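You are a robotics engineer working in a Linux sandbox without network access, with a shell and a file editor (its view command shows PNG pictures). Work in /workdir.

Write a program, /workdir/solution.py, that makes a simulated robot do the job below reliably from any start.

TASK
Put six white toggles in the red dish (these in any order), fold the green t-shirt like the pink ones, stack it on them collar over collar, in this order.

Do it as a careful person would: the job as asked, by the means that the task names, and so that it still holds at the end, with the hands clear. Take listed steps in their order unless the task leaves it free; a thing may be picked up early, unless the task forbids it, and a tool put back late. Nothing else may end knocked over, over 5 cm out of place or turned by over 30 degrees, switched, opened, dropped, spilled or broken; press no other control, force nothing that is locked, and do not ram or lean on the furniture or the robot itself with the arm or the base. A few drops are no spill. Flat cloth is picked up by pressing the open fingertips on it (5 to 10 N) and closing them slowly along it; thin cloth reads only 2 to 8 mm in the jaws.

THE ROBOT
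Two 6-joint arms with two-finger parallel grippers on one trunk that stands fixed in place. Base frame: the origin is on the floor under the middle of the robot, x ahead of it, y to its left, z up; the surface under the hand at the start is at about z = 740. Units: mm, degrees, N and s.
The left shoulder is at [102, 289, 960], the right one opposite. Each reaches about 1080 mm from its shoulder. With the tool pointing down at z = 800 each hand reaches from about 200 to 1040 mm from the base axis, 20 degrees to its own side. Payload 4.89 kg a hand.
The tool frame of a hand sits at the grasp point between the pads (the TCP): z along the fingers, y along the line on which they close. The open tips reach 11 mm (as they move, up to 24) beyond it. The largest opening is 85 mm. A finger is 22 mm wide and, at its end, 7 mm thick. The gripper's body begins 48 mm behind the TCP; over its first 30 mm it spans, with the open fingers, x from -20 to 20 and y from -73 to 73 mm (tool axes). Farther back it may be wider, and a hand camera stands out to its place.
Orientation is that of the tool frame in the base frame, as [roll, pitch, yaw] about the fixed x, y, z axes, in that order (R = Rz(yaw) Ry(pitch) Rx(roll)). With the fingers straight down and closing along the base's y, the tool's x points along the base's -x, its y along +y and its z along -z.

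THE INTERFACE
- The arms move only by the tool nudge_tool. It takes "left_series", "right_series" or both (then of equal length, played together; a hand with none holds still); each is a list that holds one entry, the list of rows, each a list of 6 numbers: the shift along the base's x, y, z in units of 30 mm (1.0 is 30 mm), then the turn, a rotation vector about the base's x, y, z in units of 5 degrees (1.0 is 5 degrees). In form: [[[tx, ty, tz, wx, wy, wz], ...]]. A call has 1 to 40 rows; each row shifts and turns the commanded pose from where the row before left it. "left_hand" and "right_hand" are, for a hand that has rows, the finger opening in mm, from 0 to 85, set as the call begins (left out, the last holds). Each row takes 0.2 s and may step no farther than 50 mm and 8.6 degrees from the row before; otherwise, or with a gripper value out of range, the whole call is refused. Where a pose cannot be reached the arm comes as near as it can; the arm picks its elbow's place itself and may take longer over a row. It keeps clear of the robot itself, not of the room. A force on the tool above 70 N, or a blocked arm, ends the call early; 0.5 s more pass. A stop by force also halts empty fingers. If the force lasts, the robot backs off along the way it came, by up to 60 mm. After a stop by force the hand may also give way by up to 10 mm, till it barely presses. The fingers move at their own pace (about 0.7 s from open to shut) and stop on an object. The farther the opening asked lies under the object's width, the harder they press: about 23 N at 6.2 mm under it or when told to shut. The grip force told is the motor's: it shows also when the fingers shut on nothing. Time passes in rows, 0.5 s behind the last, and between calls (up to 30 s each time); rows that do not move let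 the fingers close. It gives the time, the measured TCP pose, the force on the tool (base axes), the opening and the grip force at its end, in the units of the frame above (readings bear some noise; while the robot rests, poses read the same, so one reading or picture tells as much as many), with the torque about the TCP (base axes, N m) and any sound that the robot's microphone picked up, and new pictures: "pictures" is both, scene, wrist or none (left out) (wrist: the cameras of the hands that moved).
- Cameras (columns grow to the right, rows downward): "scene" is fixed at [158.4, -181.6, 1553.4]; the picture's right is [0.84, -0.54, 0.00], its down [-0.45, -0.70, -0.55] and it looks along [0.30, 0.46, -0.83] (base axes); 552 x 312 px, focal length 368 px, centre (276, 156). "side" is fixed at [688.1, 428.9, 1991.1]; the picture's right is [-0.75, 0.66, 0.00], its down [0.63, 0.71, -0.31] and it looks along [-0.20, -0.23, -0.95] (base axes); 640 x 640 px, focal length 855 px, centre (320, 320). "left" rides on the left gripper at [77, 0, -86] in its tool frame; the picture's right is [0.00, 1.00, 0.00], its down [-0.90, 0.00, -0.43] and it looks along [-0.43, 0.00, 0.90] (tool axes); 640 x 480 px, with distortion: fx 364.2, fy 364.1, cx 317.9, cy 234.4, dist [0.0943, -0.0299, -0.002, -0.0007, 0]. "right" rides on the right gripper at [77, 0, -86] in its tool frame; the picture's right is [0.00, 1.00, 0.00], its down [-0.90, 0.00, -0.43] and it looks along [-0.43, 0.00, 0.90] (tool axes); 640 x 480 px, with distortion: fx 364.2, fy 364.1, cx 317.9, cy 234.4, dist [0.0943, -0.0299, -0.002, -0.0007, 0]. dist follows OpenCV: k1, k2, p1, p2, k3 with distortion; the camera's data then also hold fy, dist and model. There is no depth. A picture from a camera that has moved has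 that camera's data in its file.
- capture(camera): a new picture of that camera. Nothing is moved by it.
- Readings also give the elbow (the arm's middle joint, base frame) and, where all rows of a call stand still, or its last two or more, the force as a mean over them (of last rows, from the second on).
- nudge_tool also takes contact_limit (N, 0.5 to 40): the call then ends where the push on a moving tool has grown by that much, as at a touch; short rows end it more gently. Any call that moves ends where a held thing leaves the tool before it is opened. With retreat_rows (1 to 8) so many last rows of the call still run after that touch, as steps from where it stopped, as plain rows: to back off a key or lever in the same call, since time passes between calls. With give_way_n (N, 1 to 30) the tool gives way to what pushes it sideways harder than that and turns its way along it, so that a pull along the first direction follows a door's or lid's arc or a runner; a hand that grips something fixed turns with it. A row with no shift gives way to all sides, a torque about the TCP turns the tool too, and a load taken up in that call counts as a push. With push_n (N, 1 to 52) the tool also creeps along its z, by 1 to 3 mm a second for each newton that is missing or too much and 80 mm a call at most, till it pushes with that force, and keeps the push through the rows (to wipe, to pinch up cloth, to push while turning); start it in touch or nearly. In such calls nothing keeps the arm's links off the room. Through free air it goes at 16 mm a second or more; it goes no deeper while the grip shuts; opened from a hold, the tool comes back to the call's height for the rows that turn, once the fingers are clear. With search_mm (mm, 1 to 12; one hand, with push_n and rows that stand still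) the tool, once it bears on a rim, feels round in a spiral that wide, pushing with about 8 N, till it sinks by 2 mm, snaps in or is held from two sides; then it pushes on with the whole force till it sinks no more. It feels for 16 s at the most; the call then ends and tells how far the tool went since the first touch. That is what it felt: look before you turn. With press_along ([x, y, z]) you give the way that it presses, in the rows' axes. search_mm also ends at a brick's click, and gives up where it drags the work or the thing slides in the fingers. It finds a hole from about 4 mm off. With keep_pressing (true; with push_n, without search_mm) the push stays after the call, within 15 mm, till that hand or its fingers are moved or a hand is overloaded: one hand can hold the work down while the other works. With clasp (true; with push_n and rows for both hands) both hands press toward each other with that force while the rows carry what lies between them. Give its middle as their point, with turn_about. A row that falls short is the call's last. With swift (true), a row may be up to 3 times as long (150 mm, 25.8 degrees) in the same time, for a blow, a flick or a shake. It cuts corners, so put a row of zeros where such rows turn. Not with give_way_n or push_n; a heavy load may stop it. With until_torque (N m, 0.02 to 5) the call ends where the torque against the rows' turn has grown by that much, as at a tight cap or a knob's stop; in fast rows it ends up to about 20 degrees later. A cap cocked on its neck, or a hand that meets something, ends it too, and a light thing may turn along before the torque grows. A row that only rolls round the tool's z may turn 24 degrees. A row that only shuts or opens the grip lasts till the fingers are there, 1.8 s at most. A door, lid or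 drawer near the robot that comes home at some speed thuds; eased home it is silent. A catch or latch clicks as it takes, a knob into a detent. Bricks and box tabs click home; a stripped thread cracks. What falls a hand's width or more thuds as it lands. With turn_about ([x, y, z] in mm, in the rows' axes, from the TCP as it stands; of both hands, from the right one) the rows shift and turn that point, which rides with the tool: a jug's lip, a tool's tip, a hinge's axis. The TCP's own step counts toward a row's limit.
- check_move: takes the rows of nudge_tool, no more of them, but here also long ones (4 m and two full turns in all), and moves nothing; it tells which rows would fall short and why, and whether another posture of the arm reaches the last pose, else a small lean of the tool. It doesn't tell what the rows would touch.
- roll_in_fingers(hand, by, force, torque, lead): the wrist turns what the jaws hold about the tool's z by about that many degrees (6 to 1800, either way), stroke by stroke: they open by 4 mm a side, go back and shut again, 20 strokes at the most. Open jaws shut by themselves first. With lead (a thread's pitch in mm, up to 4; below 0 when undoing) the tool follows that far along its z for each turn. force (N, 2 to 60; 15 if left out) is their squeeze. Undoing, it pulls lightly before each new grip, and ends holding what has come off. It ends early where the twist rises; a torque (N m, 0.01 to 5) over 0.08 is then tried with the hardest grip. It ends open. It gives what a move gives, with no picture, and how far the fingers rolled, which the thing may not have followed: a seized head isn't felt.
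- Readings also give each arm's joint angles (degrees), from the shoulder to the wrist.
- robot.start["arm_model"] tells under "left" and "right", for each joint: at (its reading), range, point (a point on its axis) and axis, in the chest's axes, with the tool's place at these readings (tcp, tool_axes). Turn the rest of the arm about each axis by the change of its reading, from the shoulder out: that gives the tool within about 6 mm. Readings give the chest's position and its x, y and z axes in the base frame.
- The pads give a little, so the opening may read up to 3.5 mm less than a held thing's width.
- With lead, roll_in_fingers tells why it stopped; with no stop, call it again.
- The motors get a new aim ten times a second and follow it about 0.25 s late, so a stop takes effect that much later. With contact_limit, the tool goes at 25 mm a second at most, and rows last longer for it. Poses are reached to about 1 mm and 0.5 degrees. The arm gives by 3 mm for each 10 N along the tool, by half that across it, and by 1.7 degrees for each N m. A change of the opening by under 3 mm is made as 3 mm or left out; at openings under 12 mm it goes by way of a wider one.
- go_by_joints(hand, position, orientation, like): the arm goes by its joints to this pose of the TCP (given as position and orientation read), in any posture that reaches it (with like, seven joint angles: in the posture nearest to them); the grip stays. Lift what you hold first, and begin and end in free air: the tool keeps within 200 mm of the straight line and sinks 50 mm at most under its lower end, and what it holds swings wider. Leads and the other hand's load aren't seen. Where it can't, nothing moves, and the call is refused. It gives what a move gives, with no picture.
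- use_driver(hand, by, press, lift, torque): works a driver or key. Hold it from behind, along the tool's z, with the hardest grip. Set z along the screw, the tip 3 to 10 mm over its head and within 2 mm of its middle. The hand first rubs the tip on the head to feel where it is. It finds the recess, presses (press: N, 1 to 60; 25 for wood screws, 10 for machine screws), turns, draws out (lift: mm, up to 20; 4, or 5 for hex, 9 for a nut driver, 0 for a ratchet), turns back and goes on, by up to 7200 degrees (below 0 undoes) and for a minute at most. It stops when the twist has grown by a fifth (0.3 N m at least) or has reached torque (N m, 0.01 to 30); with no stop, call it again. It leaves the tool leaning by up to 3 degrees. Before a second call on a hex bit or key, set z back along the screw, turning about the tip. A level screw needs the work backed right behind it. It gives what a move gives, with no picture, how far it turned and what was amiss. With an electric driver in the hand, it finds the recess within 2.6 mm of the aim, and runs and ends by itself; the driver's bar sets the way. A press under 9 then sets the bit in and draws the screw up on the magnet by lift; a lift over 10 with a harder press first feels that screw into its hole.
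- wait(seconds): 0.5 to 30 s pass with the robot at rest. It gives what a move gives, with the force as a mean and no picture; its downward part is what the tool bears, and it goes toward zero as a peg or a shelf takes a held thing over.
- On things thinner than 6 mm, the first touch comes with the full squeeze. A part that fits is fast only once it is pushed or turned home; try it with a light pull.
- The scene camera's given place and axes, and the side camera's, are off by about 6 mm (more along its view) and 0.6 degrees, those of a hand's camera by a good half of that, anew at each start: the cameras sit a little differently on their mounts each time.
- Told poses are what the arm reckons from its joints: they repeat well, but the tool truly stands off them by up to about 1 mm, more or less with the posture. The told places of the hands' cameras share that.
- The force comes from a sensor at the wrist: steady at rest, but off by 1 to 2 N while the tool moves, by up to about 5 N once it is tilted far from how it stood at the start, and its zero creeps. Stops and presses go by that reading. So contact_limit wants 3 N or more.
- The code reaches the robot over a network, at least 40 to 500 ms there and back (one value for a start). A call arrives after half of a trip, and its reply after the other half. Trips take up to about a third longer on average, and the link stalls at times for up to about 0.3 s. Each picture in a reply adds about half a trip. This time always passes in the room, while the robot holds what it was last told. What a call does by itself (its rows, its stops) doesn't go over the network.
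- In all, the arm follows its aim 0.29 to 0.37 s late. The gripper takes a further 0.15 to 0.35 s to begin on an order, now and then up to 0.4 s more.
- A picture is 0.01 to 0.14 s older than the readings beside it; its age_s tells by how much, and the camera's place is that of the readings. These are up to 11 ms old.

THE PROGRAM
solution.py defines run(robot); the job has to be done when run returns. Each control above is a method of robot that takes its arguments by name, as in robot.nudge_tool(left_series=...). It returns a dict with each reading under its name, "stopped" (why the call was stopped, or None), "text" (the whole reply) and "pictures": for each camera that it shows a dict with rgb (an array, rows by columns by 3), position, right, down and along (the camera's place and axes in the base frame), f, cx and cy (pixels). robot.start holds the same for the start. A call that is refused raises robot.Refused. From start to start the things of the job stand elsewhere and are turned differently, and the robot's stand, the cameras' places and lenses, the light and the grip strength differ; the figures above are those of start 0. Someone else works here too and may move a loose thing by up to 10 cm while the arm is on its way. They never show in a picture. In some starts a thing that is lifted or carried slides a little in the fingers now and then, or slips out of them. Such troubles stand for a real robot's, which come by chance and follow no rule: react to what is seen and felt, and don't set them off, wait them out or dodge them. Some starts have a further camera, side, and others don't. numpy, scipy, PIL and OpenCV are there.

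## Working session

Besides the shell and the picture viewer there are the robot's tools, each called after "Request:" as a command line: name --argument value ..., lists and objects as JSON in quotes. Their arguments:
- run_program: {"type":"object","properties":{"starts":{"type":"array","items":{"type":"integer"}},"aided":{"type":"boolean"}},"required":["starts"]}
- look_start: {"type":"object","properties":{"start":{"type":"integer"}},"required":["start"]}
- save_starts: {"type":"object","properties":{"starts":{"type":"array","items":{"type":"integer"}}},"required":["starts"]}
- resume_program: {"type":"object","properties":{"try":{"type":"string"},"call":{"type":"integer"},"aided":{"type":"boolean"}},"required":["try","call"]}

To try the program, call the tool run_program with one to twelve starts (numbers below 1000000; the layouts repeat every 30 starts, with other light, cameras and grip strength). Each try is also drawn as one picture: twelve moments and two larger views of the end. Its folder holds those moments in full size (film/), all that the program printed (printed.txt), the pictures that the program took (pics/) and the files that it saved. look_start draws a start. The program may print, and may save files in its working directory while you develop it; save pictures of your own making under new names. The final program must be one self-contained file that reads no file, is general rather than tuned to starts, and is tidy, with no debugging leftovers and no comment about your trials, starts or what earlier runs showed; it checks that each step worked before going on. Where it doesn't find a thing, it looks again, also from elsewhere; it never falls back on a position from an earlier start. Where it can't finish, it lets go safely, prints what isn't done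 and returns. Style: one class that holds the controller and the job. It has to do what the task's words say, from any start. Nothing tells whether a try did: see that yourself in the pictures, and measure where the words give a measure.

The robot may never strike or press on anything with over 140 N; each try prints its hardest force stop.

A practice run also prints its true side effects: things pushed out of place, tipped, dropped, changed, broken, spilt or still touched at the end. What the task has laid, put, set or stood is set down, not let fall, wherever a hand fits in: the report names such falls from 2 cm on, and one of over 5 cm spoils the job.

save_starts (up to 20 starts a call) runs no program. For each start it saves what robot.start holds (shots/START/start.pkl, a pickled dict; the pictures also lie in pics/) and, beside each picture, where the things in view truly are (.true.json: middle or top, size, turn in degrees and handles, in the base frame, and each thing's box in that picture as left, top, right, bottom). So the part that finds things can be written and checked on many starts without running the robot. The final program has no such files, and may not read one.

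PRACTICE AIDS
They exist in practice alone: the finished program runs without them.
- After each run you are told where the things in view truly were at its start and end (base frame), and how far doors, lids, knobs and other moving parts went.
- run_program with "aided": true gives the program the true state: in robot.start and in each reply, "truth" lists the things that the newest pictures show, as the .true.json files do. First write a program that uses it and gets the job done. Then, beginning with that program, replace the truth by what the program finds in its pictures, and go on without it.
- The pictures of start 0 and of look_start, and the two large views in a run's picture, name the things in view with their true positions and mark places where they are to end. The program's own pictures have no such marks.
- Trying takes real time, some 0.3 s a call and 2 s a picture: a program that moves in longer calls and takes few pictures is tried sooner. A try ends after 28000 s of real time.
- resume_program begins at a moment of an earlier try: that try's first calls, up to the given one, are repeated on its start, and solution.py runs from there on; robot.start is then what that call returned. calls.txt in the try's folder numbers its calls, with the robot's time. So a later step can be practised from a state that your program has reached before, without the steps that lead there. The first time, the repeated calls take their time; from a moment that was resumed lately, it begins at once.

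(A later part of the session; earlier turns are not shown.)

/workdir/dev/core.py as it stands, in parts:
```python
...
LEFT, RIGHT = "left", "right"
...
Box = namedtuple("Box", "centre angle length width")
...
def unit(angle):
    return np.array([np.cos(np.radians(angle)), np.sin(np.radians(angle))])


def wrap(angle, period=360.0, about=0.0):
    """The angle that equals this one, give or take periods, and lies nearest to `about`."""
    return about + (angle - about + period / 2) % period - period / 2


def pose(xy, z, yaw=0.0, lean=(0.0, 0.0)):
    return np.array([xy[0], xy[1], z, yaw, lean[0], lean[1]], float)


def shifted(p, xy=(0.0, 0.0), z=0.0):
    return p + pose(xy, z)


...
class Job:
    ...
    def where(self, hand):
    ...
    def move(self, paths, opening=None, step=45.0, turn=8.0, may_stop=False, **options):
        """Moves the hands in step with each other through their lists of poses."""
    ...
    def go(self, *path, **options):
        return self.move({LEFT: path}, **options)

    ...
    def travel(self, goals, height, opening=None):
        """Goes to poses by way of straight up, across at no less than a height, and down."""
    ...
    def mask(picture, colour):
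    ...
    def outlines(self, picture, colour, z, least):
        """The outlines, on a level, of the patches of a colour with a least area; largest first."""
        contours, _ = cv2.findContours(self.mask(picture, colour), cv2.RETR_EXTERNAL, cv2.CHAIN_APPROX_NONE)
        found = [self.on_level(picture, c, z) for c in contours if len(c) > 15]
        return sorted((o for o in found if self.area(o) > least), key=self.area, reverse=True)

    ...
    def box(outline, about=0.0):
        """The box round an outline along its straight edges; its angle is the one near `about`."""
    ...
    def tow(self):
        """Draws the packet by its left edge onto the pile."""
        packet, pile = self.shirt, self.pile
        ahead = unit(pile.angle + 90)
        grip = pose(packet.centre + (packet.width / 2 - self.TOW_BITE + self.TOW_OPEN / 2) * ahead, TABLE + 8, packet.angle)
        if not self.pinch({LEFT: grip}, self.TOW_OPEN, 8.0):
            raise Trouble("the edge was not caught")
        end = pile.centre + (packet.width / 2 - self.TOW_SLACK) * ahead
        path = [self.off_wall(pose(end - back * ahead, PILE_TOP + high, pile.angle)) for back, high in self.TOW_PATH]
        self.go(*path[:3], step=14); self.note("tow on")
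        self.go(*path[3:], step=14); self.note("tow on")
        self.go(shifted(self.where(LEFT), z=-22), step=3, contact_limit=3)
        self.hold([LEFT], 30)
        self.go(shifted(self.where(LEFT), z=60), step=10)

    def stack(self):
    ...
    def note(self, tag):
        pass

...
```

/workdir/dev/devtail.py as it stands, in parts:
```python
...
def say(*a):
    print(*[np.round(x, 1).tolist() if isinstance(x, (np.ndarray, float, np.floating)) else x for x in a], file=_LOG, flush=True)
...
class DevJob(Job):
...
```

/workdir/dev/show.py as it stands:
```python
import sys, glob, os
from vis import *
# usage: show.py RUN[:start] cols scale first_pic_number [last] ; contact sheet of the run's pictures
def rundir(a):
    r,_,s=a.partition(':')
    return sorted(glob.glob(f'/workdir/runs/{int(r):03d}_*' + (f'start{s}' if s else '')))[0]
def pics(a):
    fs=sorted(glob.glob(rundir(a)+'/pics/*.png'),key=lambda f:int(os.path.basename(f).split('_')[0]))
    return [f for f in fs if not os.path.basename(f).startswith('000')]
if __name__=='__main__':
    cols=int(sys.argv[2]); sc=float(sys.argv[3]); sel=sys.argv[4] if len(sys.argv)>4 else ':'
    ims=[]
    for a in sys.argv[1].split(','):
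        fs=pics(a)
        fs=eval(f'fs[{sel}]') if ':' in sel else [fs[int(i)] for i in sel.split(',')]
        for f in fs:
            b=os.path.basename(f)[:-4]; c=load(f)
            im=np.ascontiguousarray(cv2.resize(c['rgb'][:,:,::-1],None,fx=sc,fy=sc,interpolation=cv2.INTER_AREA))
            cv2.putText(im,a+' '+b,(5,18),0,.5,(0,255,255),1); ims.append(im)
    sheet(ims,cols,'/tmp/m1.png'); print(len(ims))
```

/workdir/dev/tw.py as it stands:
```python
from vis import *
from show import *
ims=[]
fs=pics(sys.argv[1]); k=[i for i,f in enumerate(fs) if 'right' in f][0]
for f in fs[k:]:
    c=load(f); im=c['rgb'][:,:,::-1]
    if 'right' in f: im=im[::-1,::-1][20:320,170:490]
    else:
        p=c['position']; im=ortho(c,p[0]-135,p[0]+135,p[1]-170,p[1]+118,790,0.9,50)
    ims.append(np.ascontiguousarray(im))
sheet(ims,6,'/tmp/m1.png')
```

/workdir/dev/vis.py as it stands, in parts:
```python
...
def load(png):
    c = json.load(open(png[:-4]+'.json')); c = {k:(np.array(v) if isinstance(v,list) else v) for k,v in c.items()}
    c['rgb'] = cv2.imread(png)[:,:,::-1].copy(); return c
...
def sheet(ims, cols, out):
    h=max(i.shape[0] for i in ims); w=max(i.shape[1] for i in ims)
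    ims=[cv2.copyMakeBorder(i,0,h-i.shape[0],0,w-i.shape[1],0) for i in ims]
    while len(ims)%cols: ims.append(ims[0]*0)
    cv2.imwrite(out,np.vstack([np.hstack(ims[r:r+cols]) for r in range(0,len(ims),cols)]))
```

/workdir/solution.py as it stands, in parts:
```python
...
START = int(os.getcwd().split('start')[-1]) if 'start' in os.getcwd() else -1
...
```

View /tmp/m1.png

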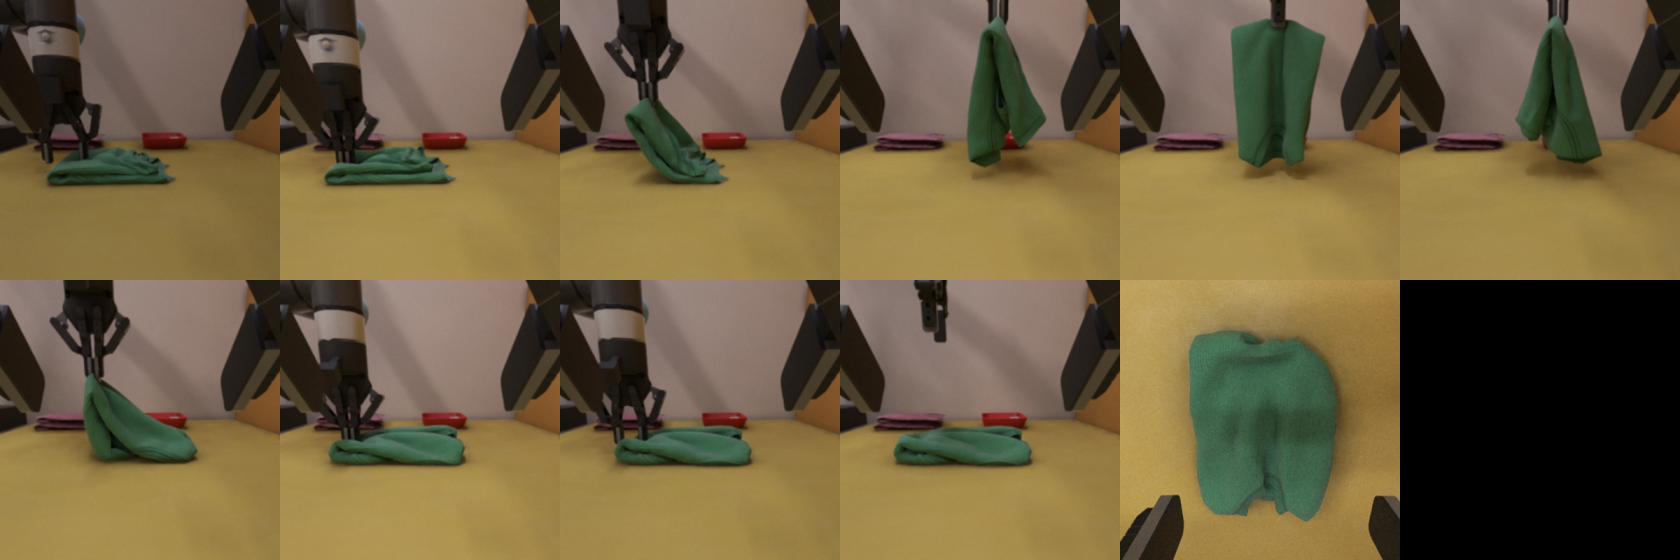

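```bash
cd /workdir/dev; grep -nE " (250|251|253)\.[0-9] s" ../runs/014_start30/calls.txt; grep -nE " (218|219|225)\.[0-9] s" ../runs/014_start48/calls.txt; cat > t2.py <<'EOF'
import os
RUN = int(os.path.basename(os.getcwd())[:3]); START = int(os.getcwd().split('start')[-1])
P105 = ((246, 30), (196, 85), (136, 105), (86, 102), (41, 75), (11, 38), (0, 18))
V = [dict(TOW_PATH=P105), dict(TOW_OPEN=74., TOW_BITE=60., TOW_SLACK=40.)]
def run(robot):
    robot.start.setdefault('arm_model', {'left': {'point': [[60, 420, 0]]}, 'right': {'point': [[60, -420, 0]]}})
    j = DevJob(robot); j.WATCH = True
    if START == 30:
        robot.capture(camera='right')
        j.move({h: [shifted(j.where(h), (0, 10), 35)] for h in (LEFT, RIGHT)}, step=10); robot.capture(camera='right'); robot.capture(camera='left')
        return
    if START == 48:
        j.edge = 784.4
        j.travel({LEFT: pose((581.5, 506.2), 744, 1.5), RIGHT: pose((294.9, 421.3), 744, 1.5)}, 830, 34); say(j.reading['text'])
        say(robot.check_move(left_series=[[[0, 0, -1, 0, 0, 0]] * 3], right_series=[[[0, 0, -1, 0, 0, 0]] * 3])['text'])
        robot.capture(camera='scene')
        return
    j.camera_shift = np.array([1.1, 0.2, 1.6]); j.edge = 586.0
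    j.shirt = Box(np.array([496, 118.8]), 1.2, 191, 191); j.pile = Box(np.array([505.9, 441.2]), 4.8, 189, 178)
    v = V[RUN % 2]; say(v)
    for k in v: setattr(j, k, v[k])
    try: j.stack()
    except Trouble as e: say('TROUBLE', e); print(e)
EOF
python3 - <<'EOF'
s=open('/workdir/dev/core.py').read()
s=s.replace('''        self.go(*path[:3], step=14); self.note("tow on")
        self.go(*path[3:], step=14); self.note("tow on")
''','''        self.go(*path[:2], step=14); self.note("tow on")
        self.go(*path[2:3], step=14); self.note("tow on")
        self.go(*path[3:5], step=14); self.note("tow on")
        self.go(*path[5:], step=14); self.note("tow on")
''')
open('/workdir/dev/core.py','w').write(s)
EOF
cat core.py devtail.py t2.py > ../solution.py
```

```text
119:119 250.0 s nudge_tool
120:120 251.5 s nudge_tool
121:121 253.8 s nudge_tool
96:96 218.7 s nudge_tool
97:97 218.9 s capture
98:98 225.0 s nudge_tool
```

Request:
resume_program --try "010_start14" --call 123

```text
start 14: the program ran to its end; ended at 348 s after 32 calls; force stops 0; side effects: none; picture: runs/015_start14/film.png
truly, at the start (base frame, mm): white toggle middle [598.0, 183.0, 752.0], turned -106.0 degrees; red dish middle [744.0, 500.0, 757.0], turned -180.0 degrees; white toggle middle [574.0, -74.0, 749.0], turned -158.0 degrees; white toggle middle [455.0, 180.0, 752.0], turned -70.0 degrees; white toggle middle [591.0, 37.0, 752.0], turned -48.0 degrees; white toggle middle [665.0, 110.0, 752.0], turned -160.0 degrees; white toggle middle [541.0, 111.0, 752.0], turned -4.0 degrees; green t-shirt middle [595.0, 110.0, 742.0], its own corners (two of the hem, then the upper outer ends) [[390.0, -41.0, 742.0], [390.0, 260.0, 743.0], [696.0, 340.0,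 743.0], [696.0, -120.0, 743.0]], the middle of its top edge [775.0, 110.0, 742.0], 100% lying open; folded pink t-shirt middle [507.0, 444.0, 770.0], turned -84.0 degrees; folded pink t-shirt middle [503.0, 439.0, 750.0], turned -87.0 degrees; brown mailer left inner wall middle [505.0, -201.0, 741.0], turned to 0.0 degrees (shut 90.0, open 0.0); brown mailer left back ear middle [592.0, -280.0, 741.0], turned to 0.0 degrees (shut 90.0, open 0.0); brown mailer left wall top middle [505.0, -235.0, 741.0], turned to 0.0 degrees (shut 90.0, open 0.0); brown mailer left lid wing middle [680.0, -290.0, 741.0], turned to 0.0 degrees (shut 90.0, open 0.0); brown mailer left outer wall middle [505.0, -270.0, 741.0], turned to -0.0 degrees (shut 90.0, open 0.0); brown mailer back wall middle [593.0, -390.0, 741.0], turned to -0.0 degrees (shut 90.0, open 0.0)
truly, at the end (base frame, mm): white toggle middle [700.0, 473.0, 753.0], turned -3.0 degrees; red dish middle [744.0, 500.0, 757.0], turned -180.0 degrees; white toggle middle [702.0, 527.0, 753.0], turned -4.0 degrees; white toggle middle [787.0, 474.0, 753.0], turned 1.0 degrees; white toggle middle [785.0, 527.0, 753.0], turned 1.0 degrees; white toggle middle [744.0, 474.0, 753.0], turned -1.0 degrees; white toggle middle [744.0, 529.0, 753.0], turned 1.0 degrees; green t-shirt middle [503.0, 436.0, 790.0], its own corners (two of the hem, then the upper outer ends) [[591.0, 510.0, 792.0], [590.0, 339.0, 742.0], [552.0, 391.0, 786.0], [525.0, 419.0, 788.0]], the middle of its top edge [586.0, 462.0, 795.0], 31% lying open; folded pink t-shirt middle [506.0, 454.0, 770.0], turned -84.0 degrees; folded pink t-shirt middle [502.0, 444.0, 750.0], turned -86.0 degrees; brown mailer left inner wall middle [505.0, -201.0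, 741.0], turned to 0.0 degrees (shut 90.0, open 0.0); brown mailer left lid wing middle [680.0, -290.0, 741.0], turned to 0.0 degrees (shut 90.0, open 0.0); brown mailer left wall top middle [505.0, -235.0, 741.0], turned to 0.0 degrees (shut 90.0, open 0.0); brown mailer left back ear middle [592.0, -280.0, 741.0], turned to 0.0 degrees (shut 90.0, open 0.0)
truly, parts that move: brown mailer left inner wall turns from 90 (shut) to 0 (open) degrees: 0 at the start, 0 to 0 on the way, 0 at the end; brown mailer left back ear turns from 90 (shut) to 0 (open) degrees: 0 at the start, 0 to 0 on the way, 0 at the end; brown mailer left wall top turns from 90 (shut) to 0 (open) degrees: 0 at the start, 0 to 0 on the way, 0 at the end; brown mailer left lid wing turns from 90 (shut) to 0 (open) degrees: 0 at the start, 0 to 0 on the way, 0 at the end; brown mailer left outer wall turns from 90 (shut) to 0 (open) degrees: -0 at the start, -0 to -0 on the way, -0 at the end; brown mailer back wall turns from 90 (shut) to 0 (open) degrees: -0 at the start, -0 to -0 on the way, -0 at the end; brown mailer left front ear turns from 90 (shut) to 0 (open) degrees: -0 at the start, -0 to -0 on the way, -0 at the end; brown mailer front wall turns from 90 (shut) to 0 (open) degrees: 0 at the start, 0 to 0 on the way, 0 at the end
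```

Request:
resume_program --try "010_start14" --call 123

```text
start 14: the program ran to its end; ended at 355 s after 38 calls; force stops 0; side effects: none; picture: runs/016_start14/film.png
truly, at the start (base frame, mm): white toggle middle [598.0, 183.0, 752.0], turned -106.0 degrees; red dish middle [744.0, 500.0, 757.0], turned -180.0 degrees; white toggle middle [574.0, -74.0, 749.0], turned -158.0 degrees; white toggle middle [455.0, 180.0, 752.0], turned -70.0 degrees; white toggle middle [591.0, 37.0, 752.0], turned -48.0 degrees; white toggle middle [665.0, 110.0, 752.0], turned -160.0 degrees; white toggle middle [541.0, 111.0, 752.0], turned -4.0 degrees; green t-shirt middle [595.0, 110.0, 742.0], its own corners (two of the hem, then the upper outer ends) [[390.0, -41.0, 742.0], [390.0, 260.0, 743.0], [696.0, 340.0, 743.0], [696.0, -120.0, 743.0]], the middle of its top edge [775.0, 110.0, 742.0], 100% lying open; folded pink t-shirt middle [507.0, 444.0, 770.0], turned -84.0 degrees; folded pink t-shirt middle [503.0, 439.0, 750.0], turned -87.0 degrees; brown mailer left inner wall middle [505.0, -201.0, 741.0], turned to 0.0 degrees (shut 90.0, open 0.0); brown mailer left back ear middle [592.0, -280.0, 741.0], turned to 0.0 degrees (shut 90.0, open 0.0); brown mailer left wall top middle [505.0, -235.0, 741.0], turned to 0.0 degrees (shut 90.0, open 0.0); brown mailer left lid wing middle [680.0, -290.0, 741.0], turned to 0.0 degrees (shut 90.0, open 0.0); brown mailer left outer wall middle [505.0, -270.0, 741.0], turned to -0.0 degrees (shut 90.0, open 0.0); brown mailer back wall middle [593.0, -390.0, 741.0], turned to -0.0 degrees (shut 90.0, open 0.0)
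truly, at the end (base frame, mm): white toggle middle [700.0, 473.0, 753.0], turned -3.0 degrees; red dish middle [744.0, 500.0, 757.0], turned -180.0 degrees; white toggle middle [702.0, 527.0, 753.0], turned -4.0 degrees; white toggle middle [787.0, 474.0, 753.0], turned 1.0 degrees; white toggle middle [785.0, 527.0, 753.0], turned 1.0 degrees; white toggle middle [744.0, 474.0, 753.0], turned -1.0 degrees; white toggle middle [744.0, 529.0, 753.0], turned 1.0 degrees; green t-shirt middle [500.0, 442.0, 793.0], its own corners (two of the hem, then the upper outer ends) [[586.0, 514.0, 788.0], [600.0, 390.0, 793.0], [537.0, 454.0, 787.0], [520.0, 419.0, 791.0]], the middle of its top edge [584.0, 466.0, 796.0], 29% lying open; folded pink t-shirt middle [507.0, 444.0, 770.0], turned -84.0 degrees; folded pink t-shirt middle [503.0, 439.0, 750.0], turned -87.0 degrees; brown mailer left inner wall middle [505.0, -201.0, 741.0], turned to 0.0 degrees (shut 90.0, open 0.0); brown mailer left lid wing middle [680.0, -290.0, 741.0], turned to 0.0 degrees (shut 90.0, open 0.0); brown mailer left wall top middle [505.0, -235.0, 741.0], turned to 0.0 degrees (shut 90.0, open 0.0); brown mailer left back ear middle [592.0, -280.0, 741.0], turned to 0.0 degrees (shut 90.0, open 0.0)
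truly, parts that move: brown mailer left inner wall turns from 90 (shut) to 0 (open) degrees: 0 at the start, 0 to 0 on the way, 0 at the end; brown mailer left back ear turns from 90 (shut) to 0 (open) degrees: 0 at the start, 0 to 0 on the way, 0 at the end; brown mailer left wall top turns from 90 (shut) to 0 (open) degrees: 0 at the start, 0 to 0 on the way, 0 at the end; brown mailer left lid wing turns from 90 (shut) to 0 (open) degrees: 0 at the start, 0 to 0 on the way, 0 at the end; brown mailer left outer wall turns from 90 (shut) to 0 (open) degrees: -0 at the start, -0 to -0 on the way, -0 at the end; brown mailer back wall turns from 90 (shut) to 0 (open) degrees: -0 at the start, -0 to -0 on the way, -0 at the end; brown mailer left front ear turns from 90 (shut) to 0 (open) degrees: -0 at the start, -0 to -0 on the way, -0 at the end; brown mailer front wall turns from 90 (shut) to 0 (open) degrees: 0 at the start, 0 to 0 on the way, 0 at the end
```

Request:
resume_program --try "014_start30" --call 121

```text
start 30: the program ran to its end; ended at 257 s after 4 calls; force stops 0; side effects: ws tee is still touched; picture: runs/017_start30/film.png
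truly, at the start (base frame, mm): white toggle middle [515.0, 110.0, 752.0], turned -160.0 degrees; red dish middle [621.0, 434.0, 757.0], turned -89.0 degrees; white toggle middle [445.0, 40.0, 752.0], turned -50.0 degrees; white toggle middle [309.0, 50.0, 752.0], turned -131.0 degrees; white toggle middle [301.0, 175.0, 752.0], turned -87.0 degrees; white toggle middle [464.0, 182.0, 752.0], turned -108.0 degrees; white toggle middle [385.0, 115.0, 752.0], turned -10.0 degrees; green t-shirt middle [445.0, 110.0, 742.0], its own corners (two of the hem, then the upper outer ends) [[240.0, -41.0, 742.0], [240.0, 261.0, 743.0], [546.0, 340.0, 743.0], [546.0, -120.0, 743.0]], the middle of its top edge [625.0, 110.0, 742.0], 100% lying open; folded pink t-shirt middle [353.0, 443.0, 770.0], turned -82.0 degrees; folded pink t-shirt middle [348.0, 439.0, 750.0], turned -84.0 degrees; brown mailer left inner wall middle [355.0, -201.0, 741.0], turned to 0.0 degrees (shut 90.0, open 0.0); brown mailer left lid wing middle [530.0, -290.0, 741.0], turned to 0.0 degrees (shut 90.0, open 0.0); brown mailer left back ear middle [442.0, -280.0, 741.0], turned to 0.0 degrees (shut 90.0, open 0.0); brown mailer left wall top middle [355.0, -235.0, 741.0], turned to 0.0 degrees (shut 90.0, open 0.0); brown mailer left outer wall middle [355.0, -270.0, 741.0], turned to -0.0 degrees (shut 90.0, open 0.0)
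truly, at the end (base frame, mm): white toggle middle [589.0, 477.0, 753.0], turned -83.0 degrees; red dish middle [621.0, 434.0, 757.0], turned -89.0 degrees; white toggle middle [638.0, 479.0, 753.0], turned -91.0 degrees; white toggle middle [593.0, 389.0, 753.0], turned -86.0 degrees; white toggle middle [645.0, 389.0, 753.0], turned -86.0 degrees; white toggle middle [590.0, 434.0, 753.0], turned -86.0 degrees; white toggle middle [640.0, 436.0, 753.0], turned -86.0 degrees; green t-shirt middle [444.0, 93.0, 743.0], its own corners (two of the hem, then the upper outer ends) [[239.0, -55.0, 742.0], [239.0, 243.0, 742.0], [545.0, 322.0, 742.0], [546.0, -117.0, 773.0]], the middle of its top edge [623.0, 92.0, 742.0], 100% lying open; brown mailer left back ear middle [442.0, -280.0, 741.0], turned to 0.0 degrees (shut 90.0, open 0.0); brown mailer left inner wall middle [355.0, -201.0, 741.0], turned to 0.0 degrees (shut 90.0, open 0.0); brown mailer left wall top middle [355.0, -235.0, 741.0], turned to 0.0 degrees (shut 90.0, open 0.0); brown mailer left outer wall middle [355.0, -270.0, 741.0], turned to -0.0 degrees (shut 90.0, open 0.0); brown mailer left front ear middle [268.0, -280.0, 741.0], turned to -0.0 degrees (shut 90.0, open 0.0); brown mailer lid middle [529.0, -390.0, 741.0], turned to -0.0 degrees (shut 90.0, open 0.0); brown mailer tuck flap middle [612.0, -390.0, 741.0], turned to -0.0 degrees (shut 90.0, open 0.0); brown mailer middle [355.0, -390.0, 741.0], turned -90.0 degrees
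truly, parts that move: brown mailer left inner wall turns from 90 (shut) to 0 (open) degrees: 0 at the start, 0 to 0 on the way, 0 at the end; brown mailer left lid wing turns from 90 (shut) to 0 (open) degrees: 0 at the start, 0 to 0 on the way, 0 at the end; brown mailer left back ear turns from 90 (shut) to 0 (open) degrees: 0 at the start, 0 to 0 on the way, 0 at the end; brown mailer left wall top turns from 90 (shut) to 0 (open) degrees: 0 at the start, 0 to 0 on the way, 0 at the end; brown mailer left outer wall turns from 90 (shut) to 0 (open) degrees: -0 at the start, -0 to -0 on the way, -0 at the end; brown mailer lid turns from 90 (shut) to 0 (open) degrees: -0 at the start, -0 to -0 on the way, -0 at the end; brown mailer left front ear turns from 90 (shut) to 0 (open) degrees: -0 at the start, -0 to -0 on the way, -0 at the end; brown mailer tuck flap turns from 90 (shut) to 0 (open) degrees: -0 at the start, -0 to -0 on the way, -0 at the end
```

Request:
resume_program --try "014_start48" --call 96

```text
start 48: the program ran to its end; ended at 225 s after 3 calls; force stops 0; side effects: none; picture: runs/018_start48/film.png
truly, at the start (base frame, mm): white toggle middle [435.0, 315.0, 752.0], turned -10.0 degrees; red dish middle [746.0, 630.0, 757.0], turned -152.0 degrees; white toggle middle [355.0, 388.0, 752.0], turned -70.0 degrees; white toggle middle [505.0, 385.0, 752.0], turned -105.0 degrees; white toggle middle [565.0, 310.0, 752.0], turned -160.0 degrees; white toggle middle [495.0, 240.0, 752.0], turned -50.0 degrees; white toggle middle [365.0, 250.0, 752.0], turned -125.0 degrees; green t-shirt middle [495.0, 310.0, 742.0], its own corners (two of the hem, then the upper outer ends) [[290.0, 159.0, 742.0],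 [290.0, 461.0, 743.0], [596.0, 540.0, 743.0], [596.0, 80.0, 743.0]], the middle of its top edge [675.0, 310.0, 742.0], 100% lying open; folded pink t-shirt middle [416.0, 637.0, 770.0], turned -93.0 degrees; folded pink t-shirt middle [410.0, 630.0, 750.0], turned -96.0 degrees; brown mailer left inner wall middle [405.0, -1.0, 741.0], turned to 0.0 degrees (shut 90.0, open 0.0); brown mailer left wall top middle [405.0, -35.0, 741.0], turned to 0.0 degrees (shut 90.0, open 0.0); brown mailer left outer wall middle [405.0, -70.0, 741.0], turned to -0.0 degrees (shut 90.0, open 0.0); brown mailer left back ear middle [492.0, -80.0, 741.0], turned to 0.0 degrees (shut 90.0, open 0.0); brown mailer left lid wing middle [580.0, -90.0, 741.0], turned to 0.0 degrees (shut 90.0, open 0.0); brown mailer left front ear middle [318.0, -80.0, 741.0], turned to -0.0 degrees (shut 90.0, open 0.0)
truly, at the end (base frame, mm): white toggle middle [718.0, 588.0, 753.0], turned -151.0 degrees; red dish middle [746.0, 630.0, 757.0], turned -152.0 degrees; white toggle middle [695.0, 633.0, 753.0], turned -153.0 degrees; white toggle middle [797.0, 631.0, 753.0], turned -154.0 degrees; white toggle middle [772.0, 674.0, 753.0], turned -149.0 degrees; white toggle middle [758.0, 609.0, 753.0], turned -154.0 degrees; white toggle middle [732.0, 657.0, 753.0], turned -152.0 degrees; green t-shirt middle [490.0, 305.0, 744.0], its own corners (two of the hem, then the upper outer ends) [[294.0, 223.0, 752.0], [285.0, 431.0, 742.0], [592.0, 512.0, 743.0], [579.0, 321.0, 758.0]], the middle of its top edge [671.0, 282.0, 742.0], 83% lying open; folded pink t-shirt middle [416.0, 637.0, 770.0], turned -93.0 degrees; folded pink t-shirt middle [410.0, 630.0, 750.0], turned -96.0 degrees
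truly, parts that move: brown mailer left inner wall turns from 90 (shut) to 0 (open) degrees: 0 at the start, 0 to 0 on the way, 0 at the end; brown mailer left wall top turns from 90 (shut) to 0 (open) degrees: 0 at the start, 0 to 0 on the way, 0 at the end; brown mailer left outer wall turns from 90 (shut) to 0 (open) degrees: -0 at the start, -0 to -0 on the way, -0 at the end; brown mailer left back ear turns from 90 (shut) to 0 (open) degrees: 0 at the start, 0 to 0 on the way, 0 at the end; brown mailer left lid wing turns from 90 (shut) to 0 (open) degrees: 0 at the start, 0 to 0 on the way, 0 at the end; brown mailer left front ear turns from 90 (shut) to 0 (open) degrees: -0 at the start, -0 to -0 on the way, -0 at the end; brown mailer right wall top turns from 90 (shut) to 0 (open) degrees: 0 at the start, 0 to 0 on the way, 0 at the end; brown mailer right outer wall turns from 90 (shut) to 0 (open) degrees: -0 at the start, -0 to -0 on the way, -0 at the end
```

```bash
cd /workdir/dev; ls -l --time-style=full-iso ../runs/01[5-8]*/solution.py | awk '{print $7,$9}'; for r in 15 16; do grep -E "TOW|SHIRT|STACK| 0 \{" ../runs/0$r*/log.txt | cut -c1-150; done; cat ../runs/018*/log.txt | cut -c1-700; python3 tw.py 15; cp /tmp/m1.png /tmp/a.png; python3 tw.py 16; python3 - <<'EOF'
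from vis import *
from show import *
a=cv2.imread('/tmp/a.png'); b=cv2.imread('/tmp/m1.png')
c=np.hstack([load(f)['rgb'][150:450,:,::-1] for f in pics('17')])
cv2.imwrite('/tmp/m1.png',np.vstack([a,b,c]))
EOF
```

```text
17:16:36.285069059 ../runs/015_start14/solution.py
17:20:57.050401366 ../runs/016_start14/solution.py
17:25:40.061463301 ../runs/017_start30/solution.py
17:30:12.943222376 ../runs/018_start48/solution.py
{'TOW_OPEN': 74.0, 'TOW_BITE': 60.0, 'TOW_SLACK': 40.0}
SHIRT [[497.0, 118.9], 1.2, 192.5, 190.5] area 34812
SHIRT [[531.1, 168.2], 3.2, 193.1, 186.4] area 33790
  313.5 3 0 {'push_n': 8.0} l [526.1, 237.5, 746.0, 3.3, 0.5, -0.1] F [0.8, -0.2, 8.5] w 9.9 21.1 
STACK [[507.4, 437.5], 3.5, 188.9, 219.5] area 36024
{'TOW_PATH': ((246, 30), (196, 85), (136, 105), (86, 102), (41, 75), (11, 38), (0, 18))}
SHIRT [[496.7, 118.5], 1.0, 192.5, 190.4] area 34797
SHIRT [[532.1, 167.2], 2.0, 192.9, 186.2] area 33771
SHIRT [[529.9, 168.6], 4.8, 192.2, 187.4] area 33947
  321.4 3 0 {'push_n': 8.0} l [524.2, 247.4, 747.3, 4.6, 0.0, -0.1] F [1.1, -0.7, 8.9] w 8.4 17.0 
STACK [[504.5, 441.2], 3.0, 190.0, 194.1] area 33692
  224.4 23 34  l [581.4, 504.1, 833.1, 1.4, -0.5, 0.3] F [0.0, -0.2, 0.3] w 34.4 0.0 r [295.2, 421.4, 830.7, 1.5, -0.2, -0.3] F [0.0, -0.3, -0.2] w 34.0 0.0 
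clock: 224.4
left_position: [581.6, 504.0, 857.1]
left_orientation: [179.7, -0.5, -178.6]
left_contact_force: [0.0, -0.2, 0.3]
left_torque: [0.02, 0.0, -0.01]
left_width: 34.4
left_gripper_force: 0.0
left_joint angles: [-23.6, 17.2, 0.0, 115.6, 132.4, 90.5, -22.2]
left_elbow: [177.9, 464.0, 1366.0]
left hand out of reach, approached as far as the arm can: row 21 (row 21: the arm would meet the other arm; short by 4.0 mm and 0.0 degrees)
right_position: [295.3, 421.5, 854.7]
right_orientation: [-179.7, -0.2, -178.5]
right_contact_force: [0.0, -0.3, -0.2]
right_torque: [0.07, 0.0, -0.01]
right_width: 34.0
right_gripper_force: 0.0
right_joint angles: [65.6, 62.5, 0.0, 36.0, 98.2, 90.0, 64.0]
right_elbow: [209.8, -74.1, 1156.0]
left joints allow a turn about the tool's z of: [150.0, -190.0]
right joints allow a turn about the tool's z of: [110.0, -230.0]
chest position: [-0.1, 0.2, 959.9]
chest axes: [[1.0, 0.0001, 0.0], [-0.0001, 1.0, -0.0002], [0.0, 0.0002, 1.0]]
left hand would fall short: row 2, 3 (row 2: the arm would meet the other arm; short by 8.0 mm and 0.0 degrees; no clear posture reaches the last pose from here)
right hand would fall short: row 2, 3 (row 2: the arm would meet the other arm; short by 20.0 mm and 0.0 degrees; no clear posture reaches the last pose from here; it does with the tool turned by [10.0, 11.0, 0.0] degrees about the base axes)
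```

View /tmp/m1.png

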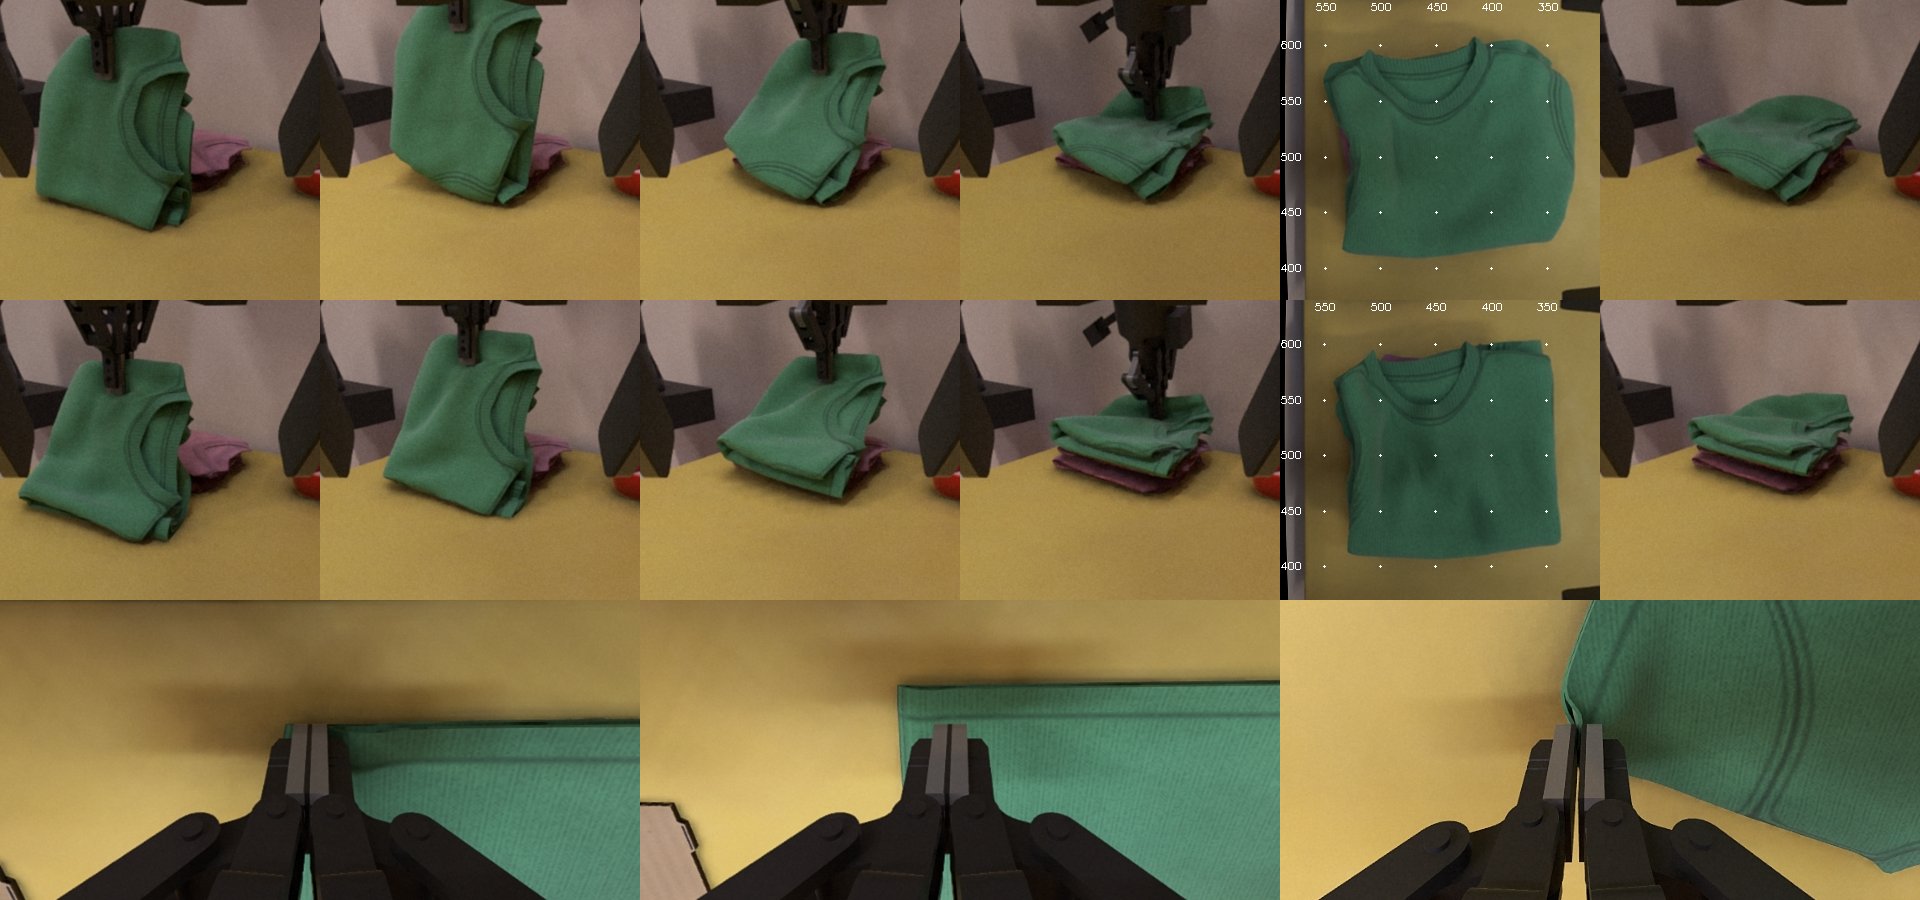

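```bash
cd /workdir/dev; python3 - <<'EOF'
from vis import *
from show import *
from core import *
fs=[f for f in pics('14:46') if load(f)['position'][2]<940]
ims=[]
for f in [fs[i] for i in (0,1,3,5)]:
    c=load(f); im=c['rgb'][:,:,::-1].copy(); m=Job.mask(c,'white')
    cs,_=cv2.findContours(m,cv2.RETR_LIST,cv2.CHAIN_APPROX_NONE); cv2.drawContours(im,cs,-1,(0,0,255),1)
    ims.append(im[:400,80:560])
    hsv=cv2.cvtColor(cv2.GaussianBlur(c['rgb'],(0,0),0.9),cv2.COLOR_RGB2HSV_FULL); print(np.median(hsv[...,2]))
sheet(ims,4,'/tmp/m1.png')
print(hsv[200:300:8,320].tolist())
EOF
```

```text
96.0
84.0
119.0
111.0
[[37, 37, 97], [11, 25, 156], [13, 27, 151], [17, 35, 145], [15, 53, 135], [17, 61, 129], [17, 60, 106], [21, 68, 30], [18, 60, 123], [18, 60, 72], [16, 27, 125], [96, 69, 85], [99, 99, 90]]
```

View /tmp/m1.png

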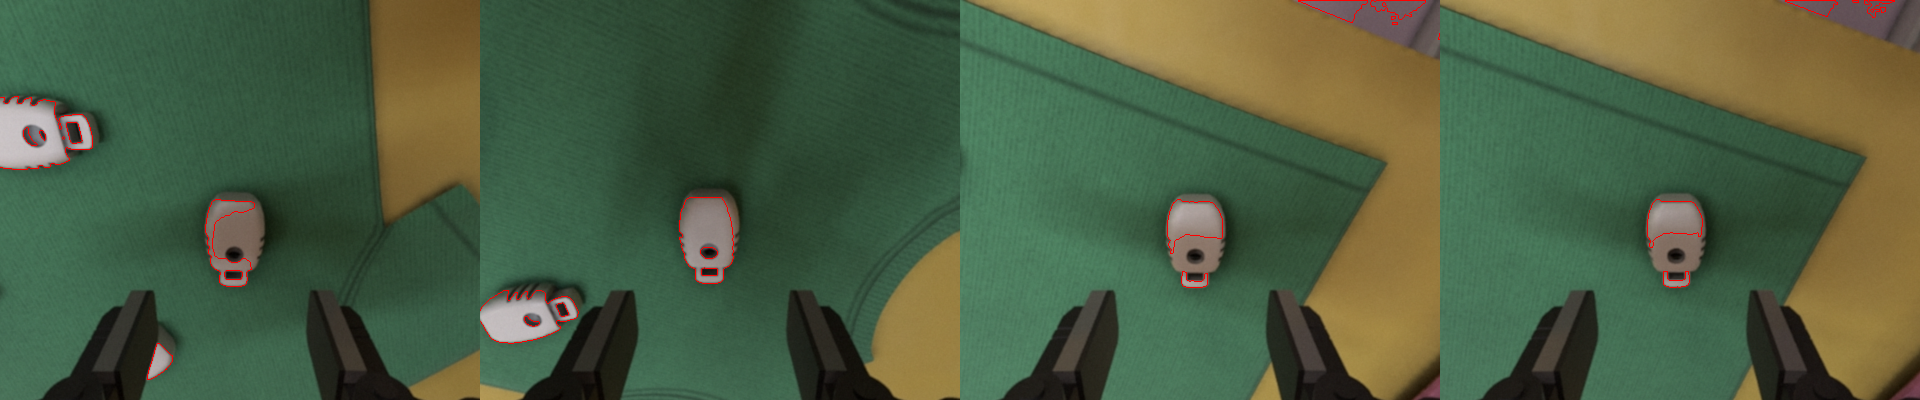

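```bash
cd /workdir/dev; cat > an1.py <<'EOF'
from vis import *
from show import *
from core import *
import core
J=Job.__new__(Job)
for r in ('10:0','10:14','14:44','14:49','14:42','14:48'):
    for f in pics(r):
        c=load(f)
        if 'left' not in f or c['position'][2]<1200 or c['down'][0]<0.5: continue
        o=J.outlines(c,'green',745,30000)
        if not o: continue
        o=o[0]; b=J.box(o)
        if b.width>400: continue
        u=o@unit(b.angle); v=(o-b.centre)@unit(b.angle+90); u=u-u.max()
        print(r,os.path.basename(f)[:3],round(b.angle,1),[(round(v[abs(u+k)<10].min()),round(v[abs(u+k)<10].max())) for k in (35,100,170,240,300,350,380) if (abs(u+k)<10).any()])
def white(p):
    hsv = cv2.cvtColor(cv2.GaussianBlur(p["rgb"], (0, 0), 0.9), cv2.COLOR_RGB2HSV_FULL)
    h,s,v=wrap(hsv[...,0]*360/256,360,90),hsv[...,1],hsv[...,2]
    m=(s<np.where((h>70)&(h<200),45,85))&(v>0.7*np.median(v))
    return cv2.morphologyEx(m.astype(np.uint8), cv2.MORPH_OPEN, np.ones((3, 3)))
ims=[]
for r in ('10:0','10:14','14:44','14:49','14:42','14:48','14:30','14:46'):
    fs=[f for f in pics(r) if 'left' in f]
    near=[f for f in fs if load(f)['position'][2]<940][:6]
    dish=[f for f in fs if abs(load(f)['position'][2]-1040)<9][-1]
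    row=[]
    for f in near+[dish,fs[0]]:
        c=load(f); im=c['rgb'][:,:,::-1].copy()
        cs,_=cv2.findContours(white(c),cv2.RETR_EXTERNAL,cv2.CHAIN_APPROX_NONE); cv2.drawContours(im,cs,-1,(255,0,255),1)
        row.append(im[180:310,255:385] if f in near else cv2.resize(im[:320],(260,130),interpolation=cv2.INTER_AREA))
    ims.append(np.hstack(row))
sheet(ims,1,'/tmp/m1.png')
EOF
python3 an1.py
```

```text
10:0 129 1.5 [(-150, 74), (-152, 165), (-153, 129), (-154, 81), (-155, 82), (-158, 83), (-157, -20)]
10:0 142 1.2 [(-84, 86), (-87, 89), (-89, 89), (-91, 91), (-93, 94), (-95, 94)]
10:14 127 0.8 [(-156, 78), (-157, 167), (-157, 130), (-159, 83), (-160, 84), (-160, 84)]
10:14 140 0.5 [(-87, 85), (-88, 88), (-89, 89), (-90, 89), (-91, 91), (-91, 89)]
14:44 124 -0.2 [(-150, 80), (-150, 163), (-152, 124), (-154, 81), (-155, 82), (-155, 83), (-153, 83)]
14:44 135 0.0 [(-85, 85), (-86, 89), (-88, 89), (-91, 90), (-91, 92), (-92, 92), (-91, 91)]
14:49 122 1.0 [(-157, 80), (-157, 168), (-157, 130), (-158, 84), (-160, 85), (-159, 85), (-158, 86)]
14:49 132 0.5 [(-81, 81), (-83, 84), (-86, 86), (-88, 88), (-91, 90), (-91, 91), (-90, 90)]
14:42 124 -0.2 [(-152, 81), (-154, 167), (-154, 129), (-157, 83), (-159, 83), (-159, 84), (-157, 84)]
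14:42 134 -1.0 [(-84, 86), (-86, 88), (-88, 89), (-92, 91), (-94, 92), (-95, 94), (-93, 95)]
14:48 123 1.5 [(-152, 87), (-154, 169), (-154, 132), (-157, 86), (-160, 87), (-161, 88), (-160, 89)]Traceback (most recent call last):
  File "/workdir/dev/an1.py", line 29, in <module>
    cs,_=cv2.findContours(white(c),cv2.RETR_EXTERNAL,cv2.CHAIN_APPROX_NONE); cv2.drawContours(im,cs,-1,(255,0,255),1)
                          ~~~~~^^^
  File "/workdir/dev/an1.py", line 18, in white
    h,s,v=wrap(hsv[...,0]*360/256,360,90),hsv[...,1],hsv[...,2]
               ~~~~~~~~~~^~~~
OverflowError: Python integer 360 out of bounds for uint8
```

View /tmp/m1.png

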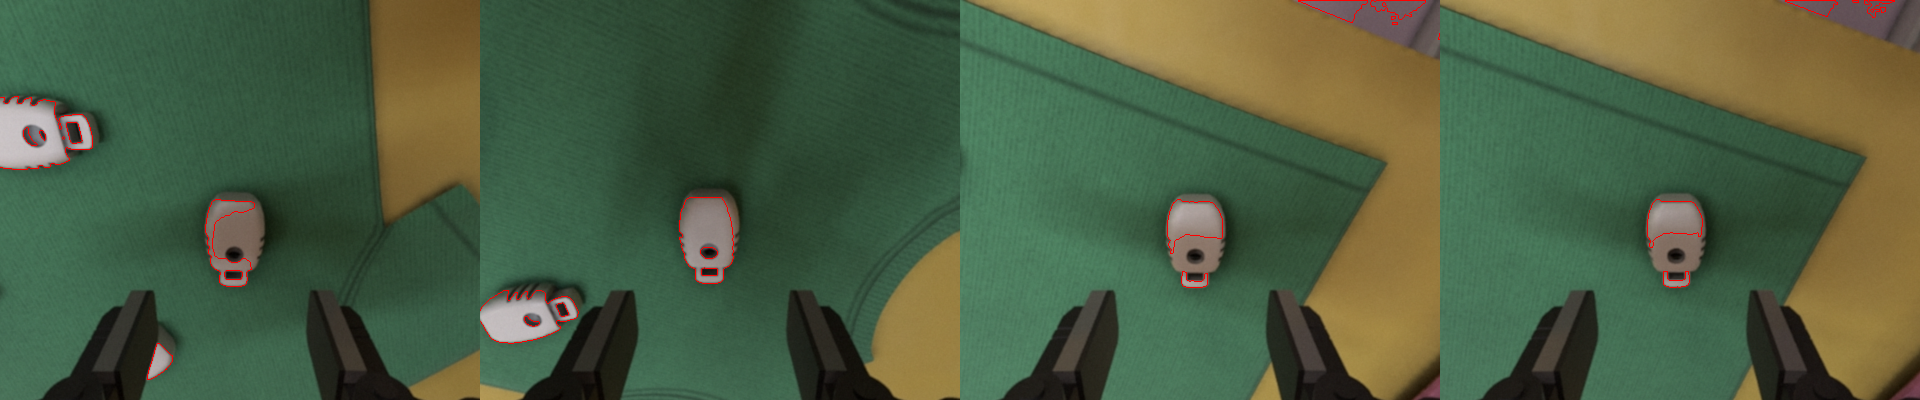

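```bash
cd /workdir/dev; sed -i 's/hsv\[...,0\]\*360\/256/hsv[...,0]*360.0\/256/' an1.py; python3 an1.py > /dev/null
```

```text
(no output)
```

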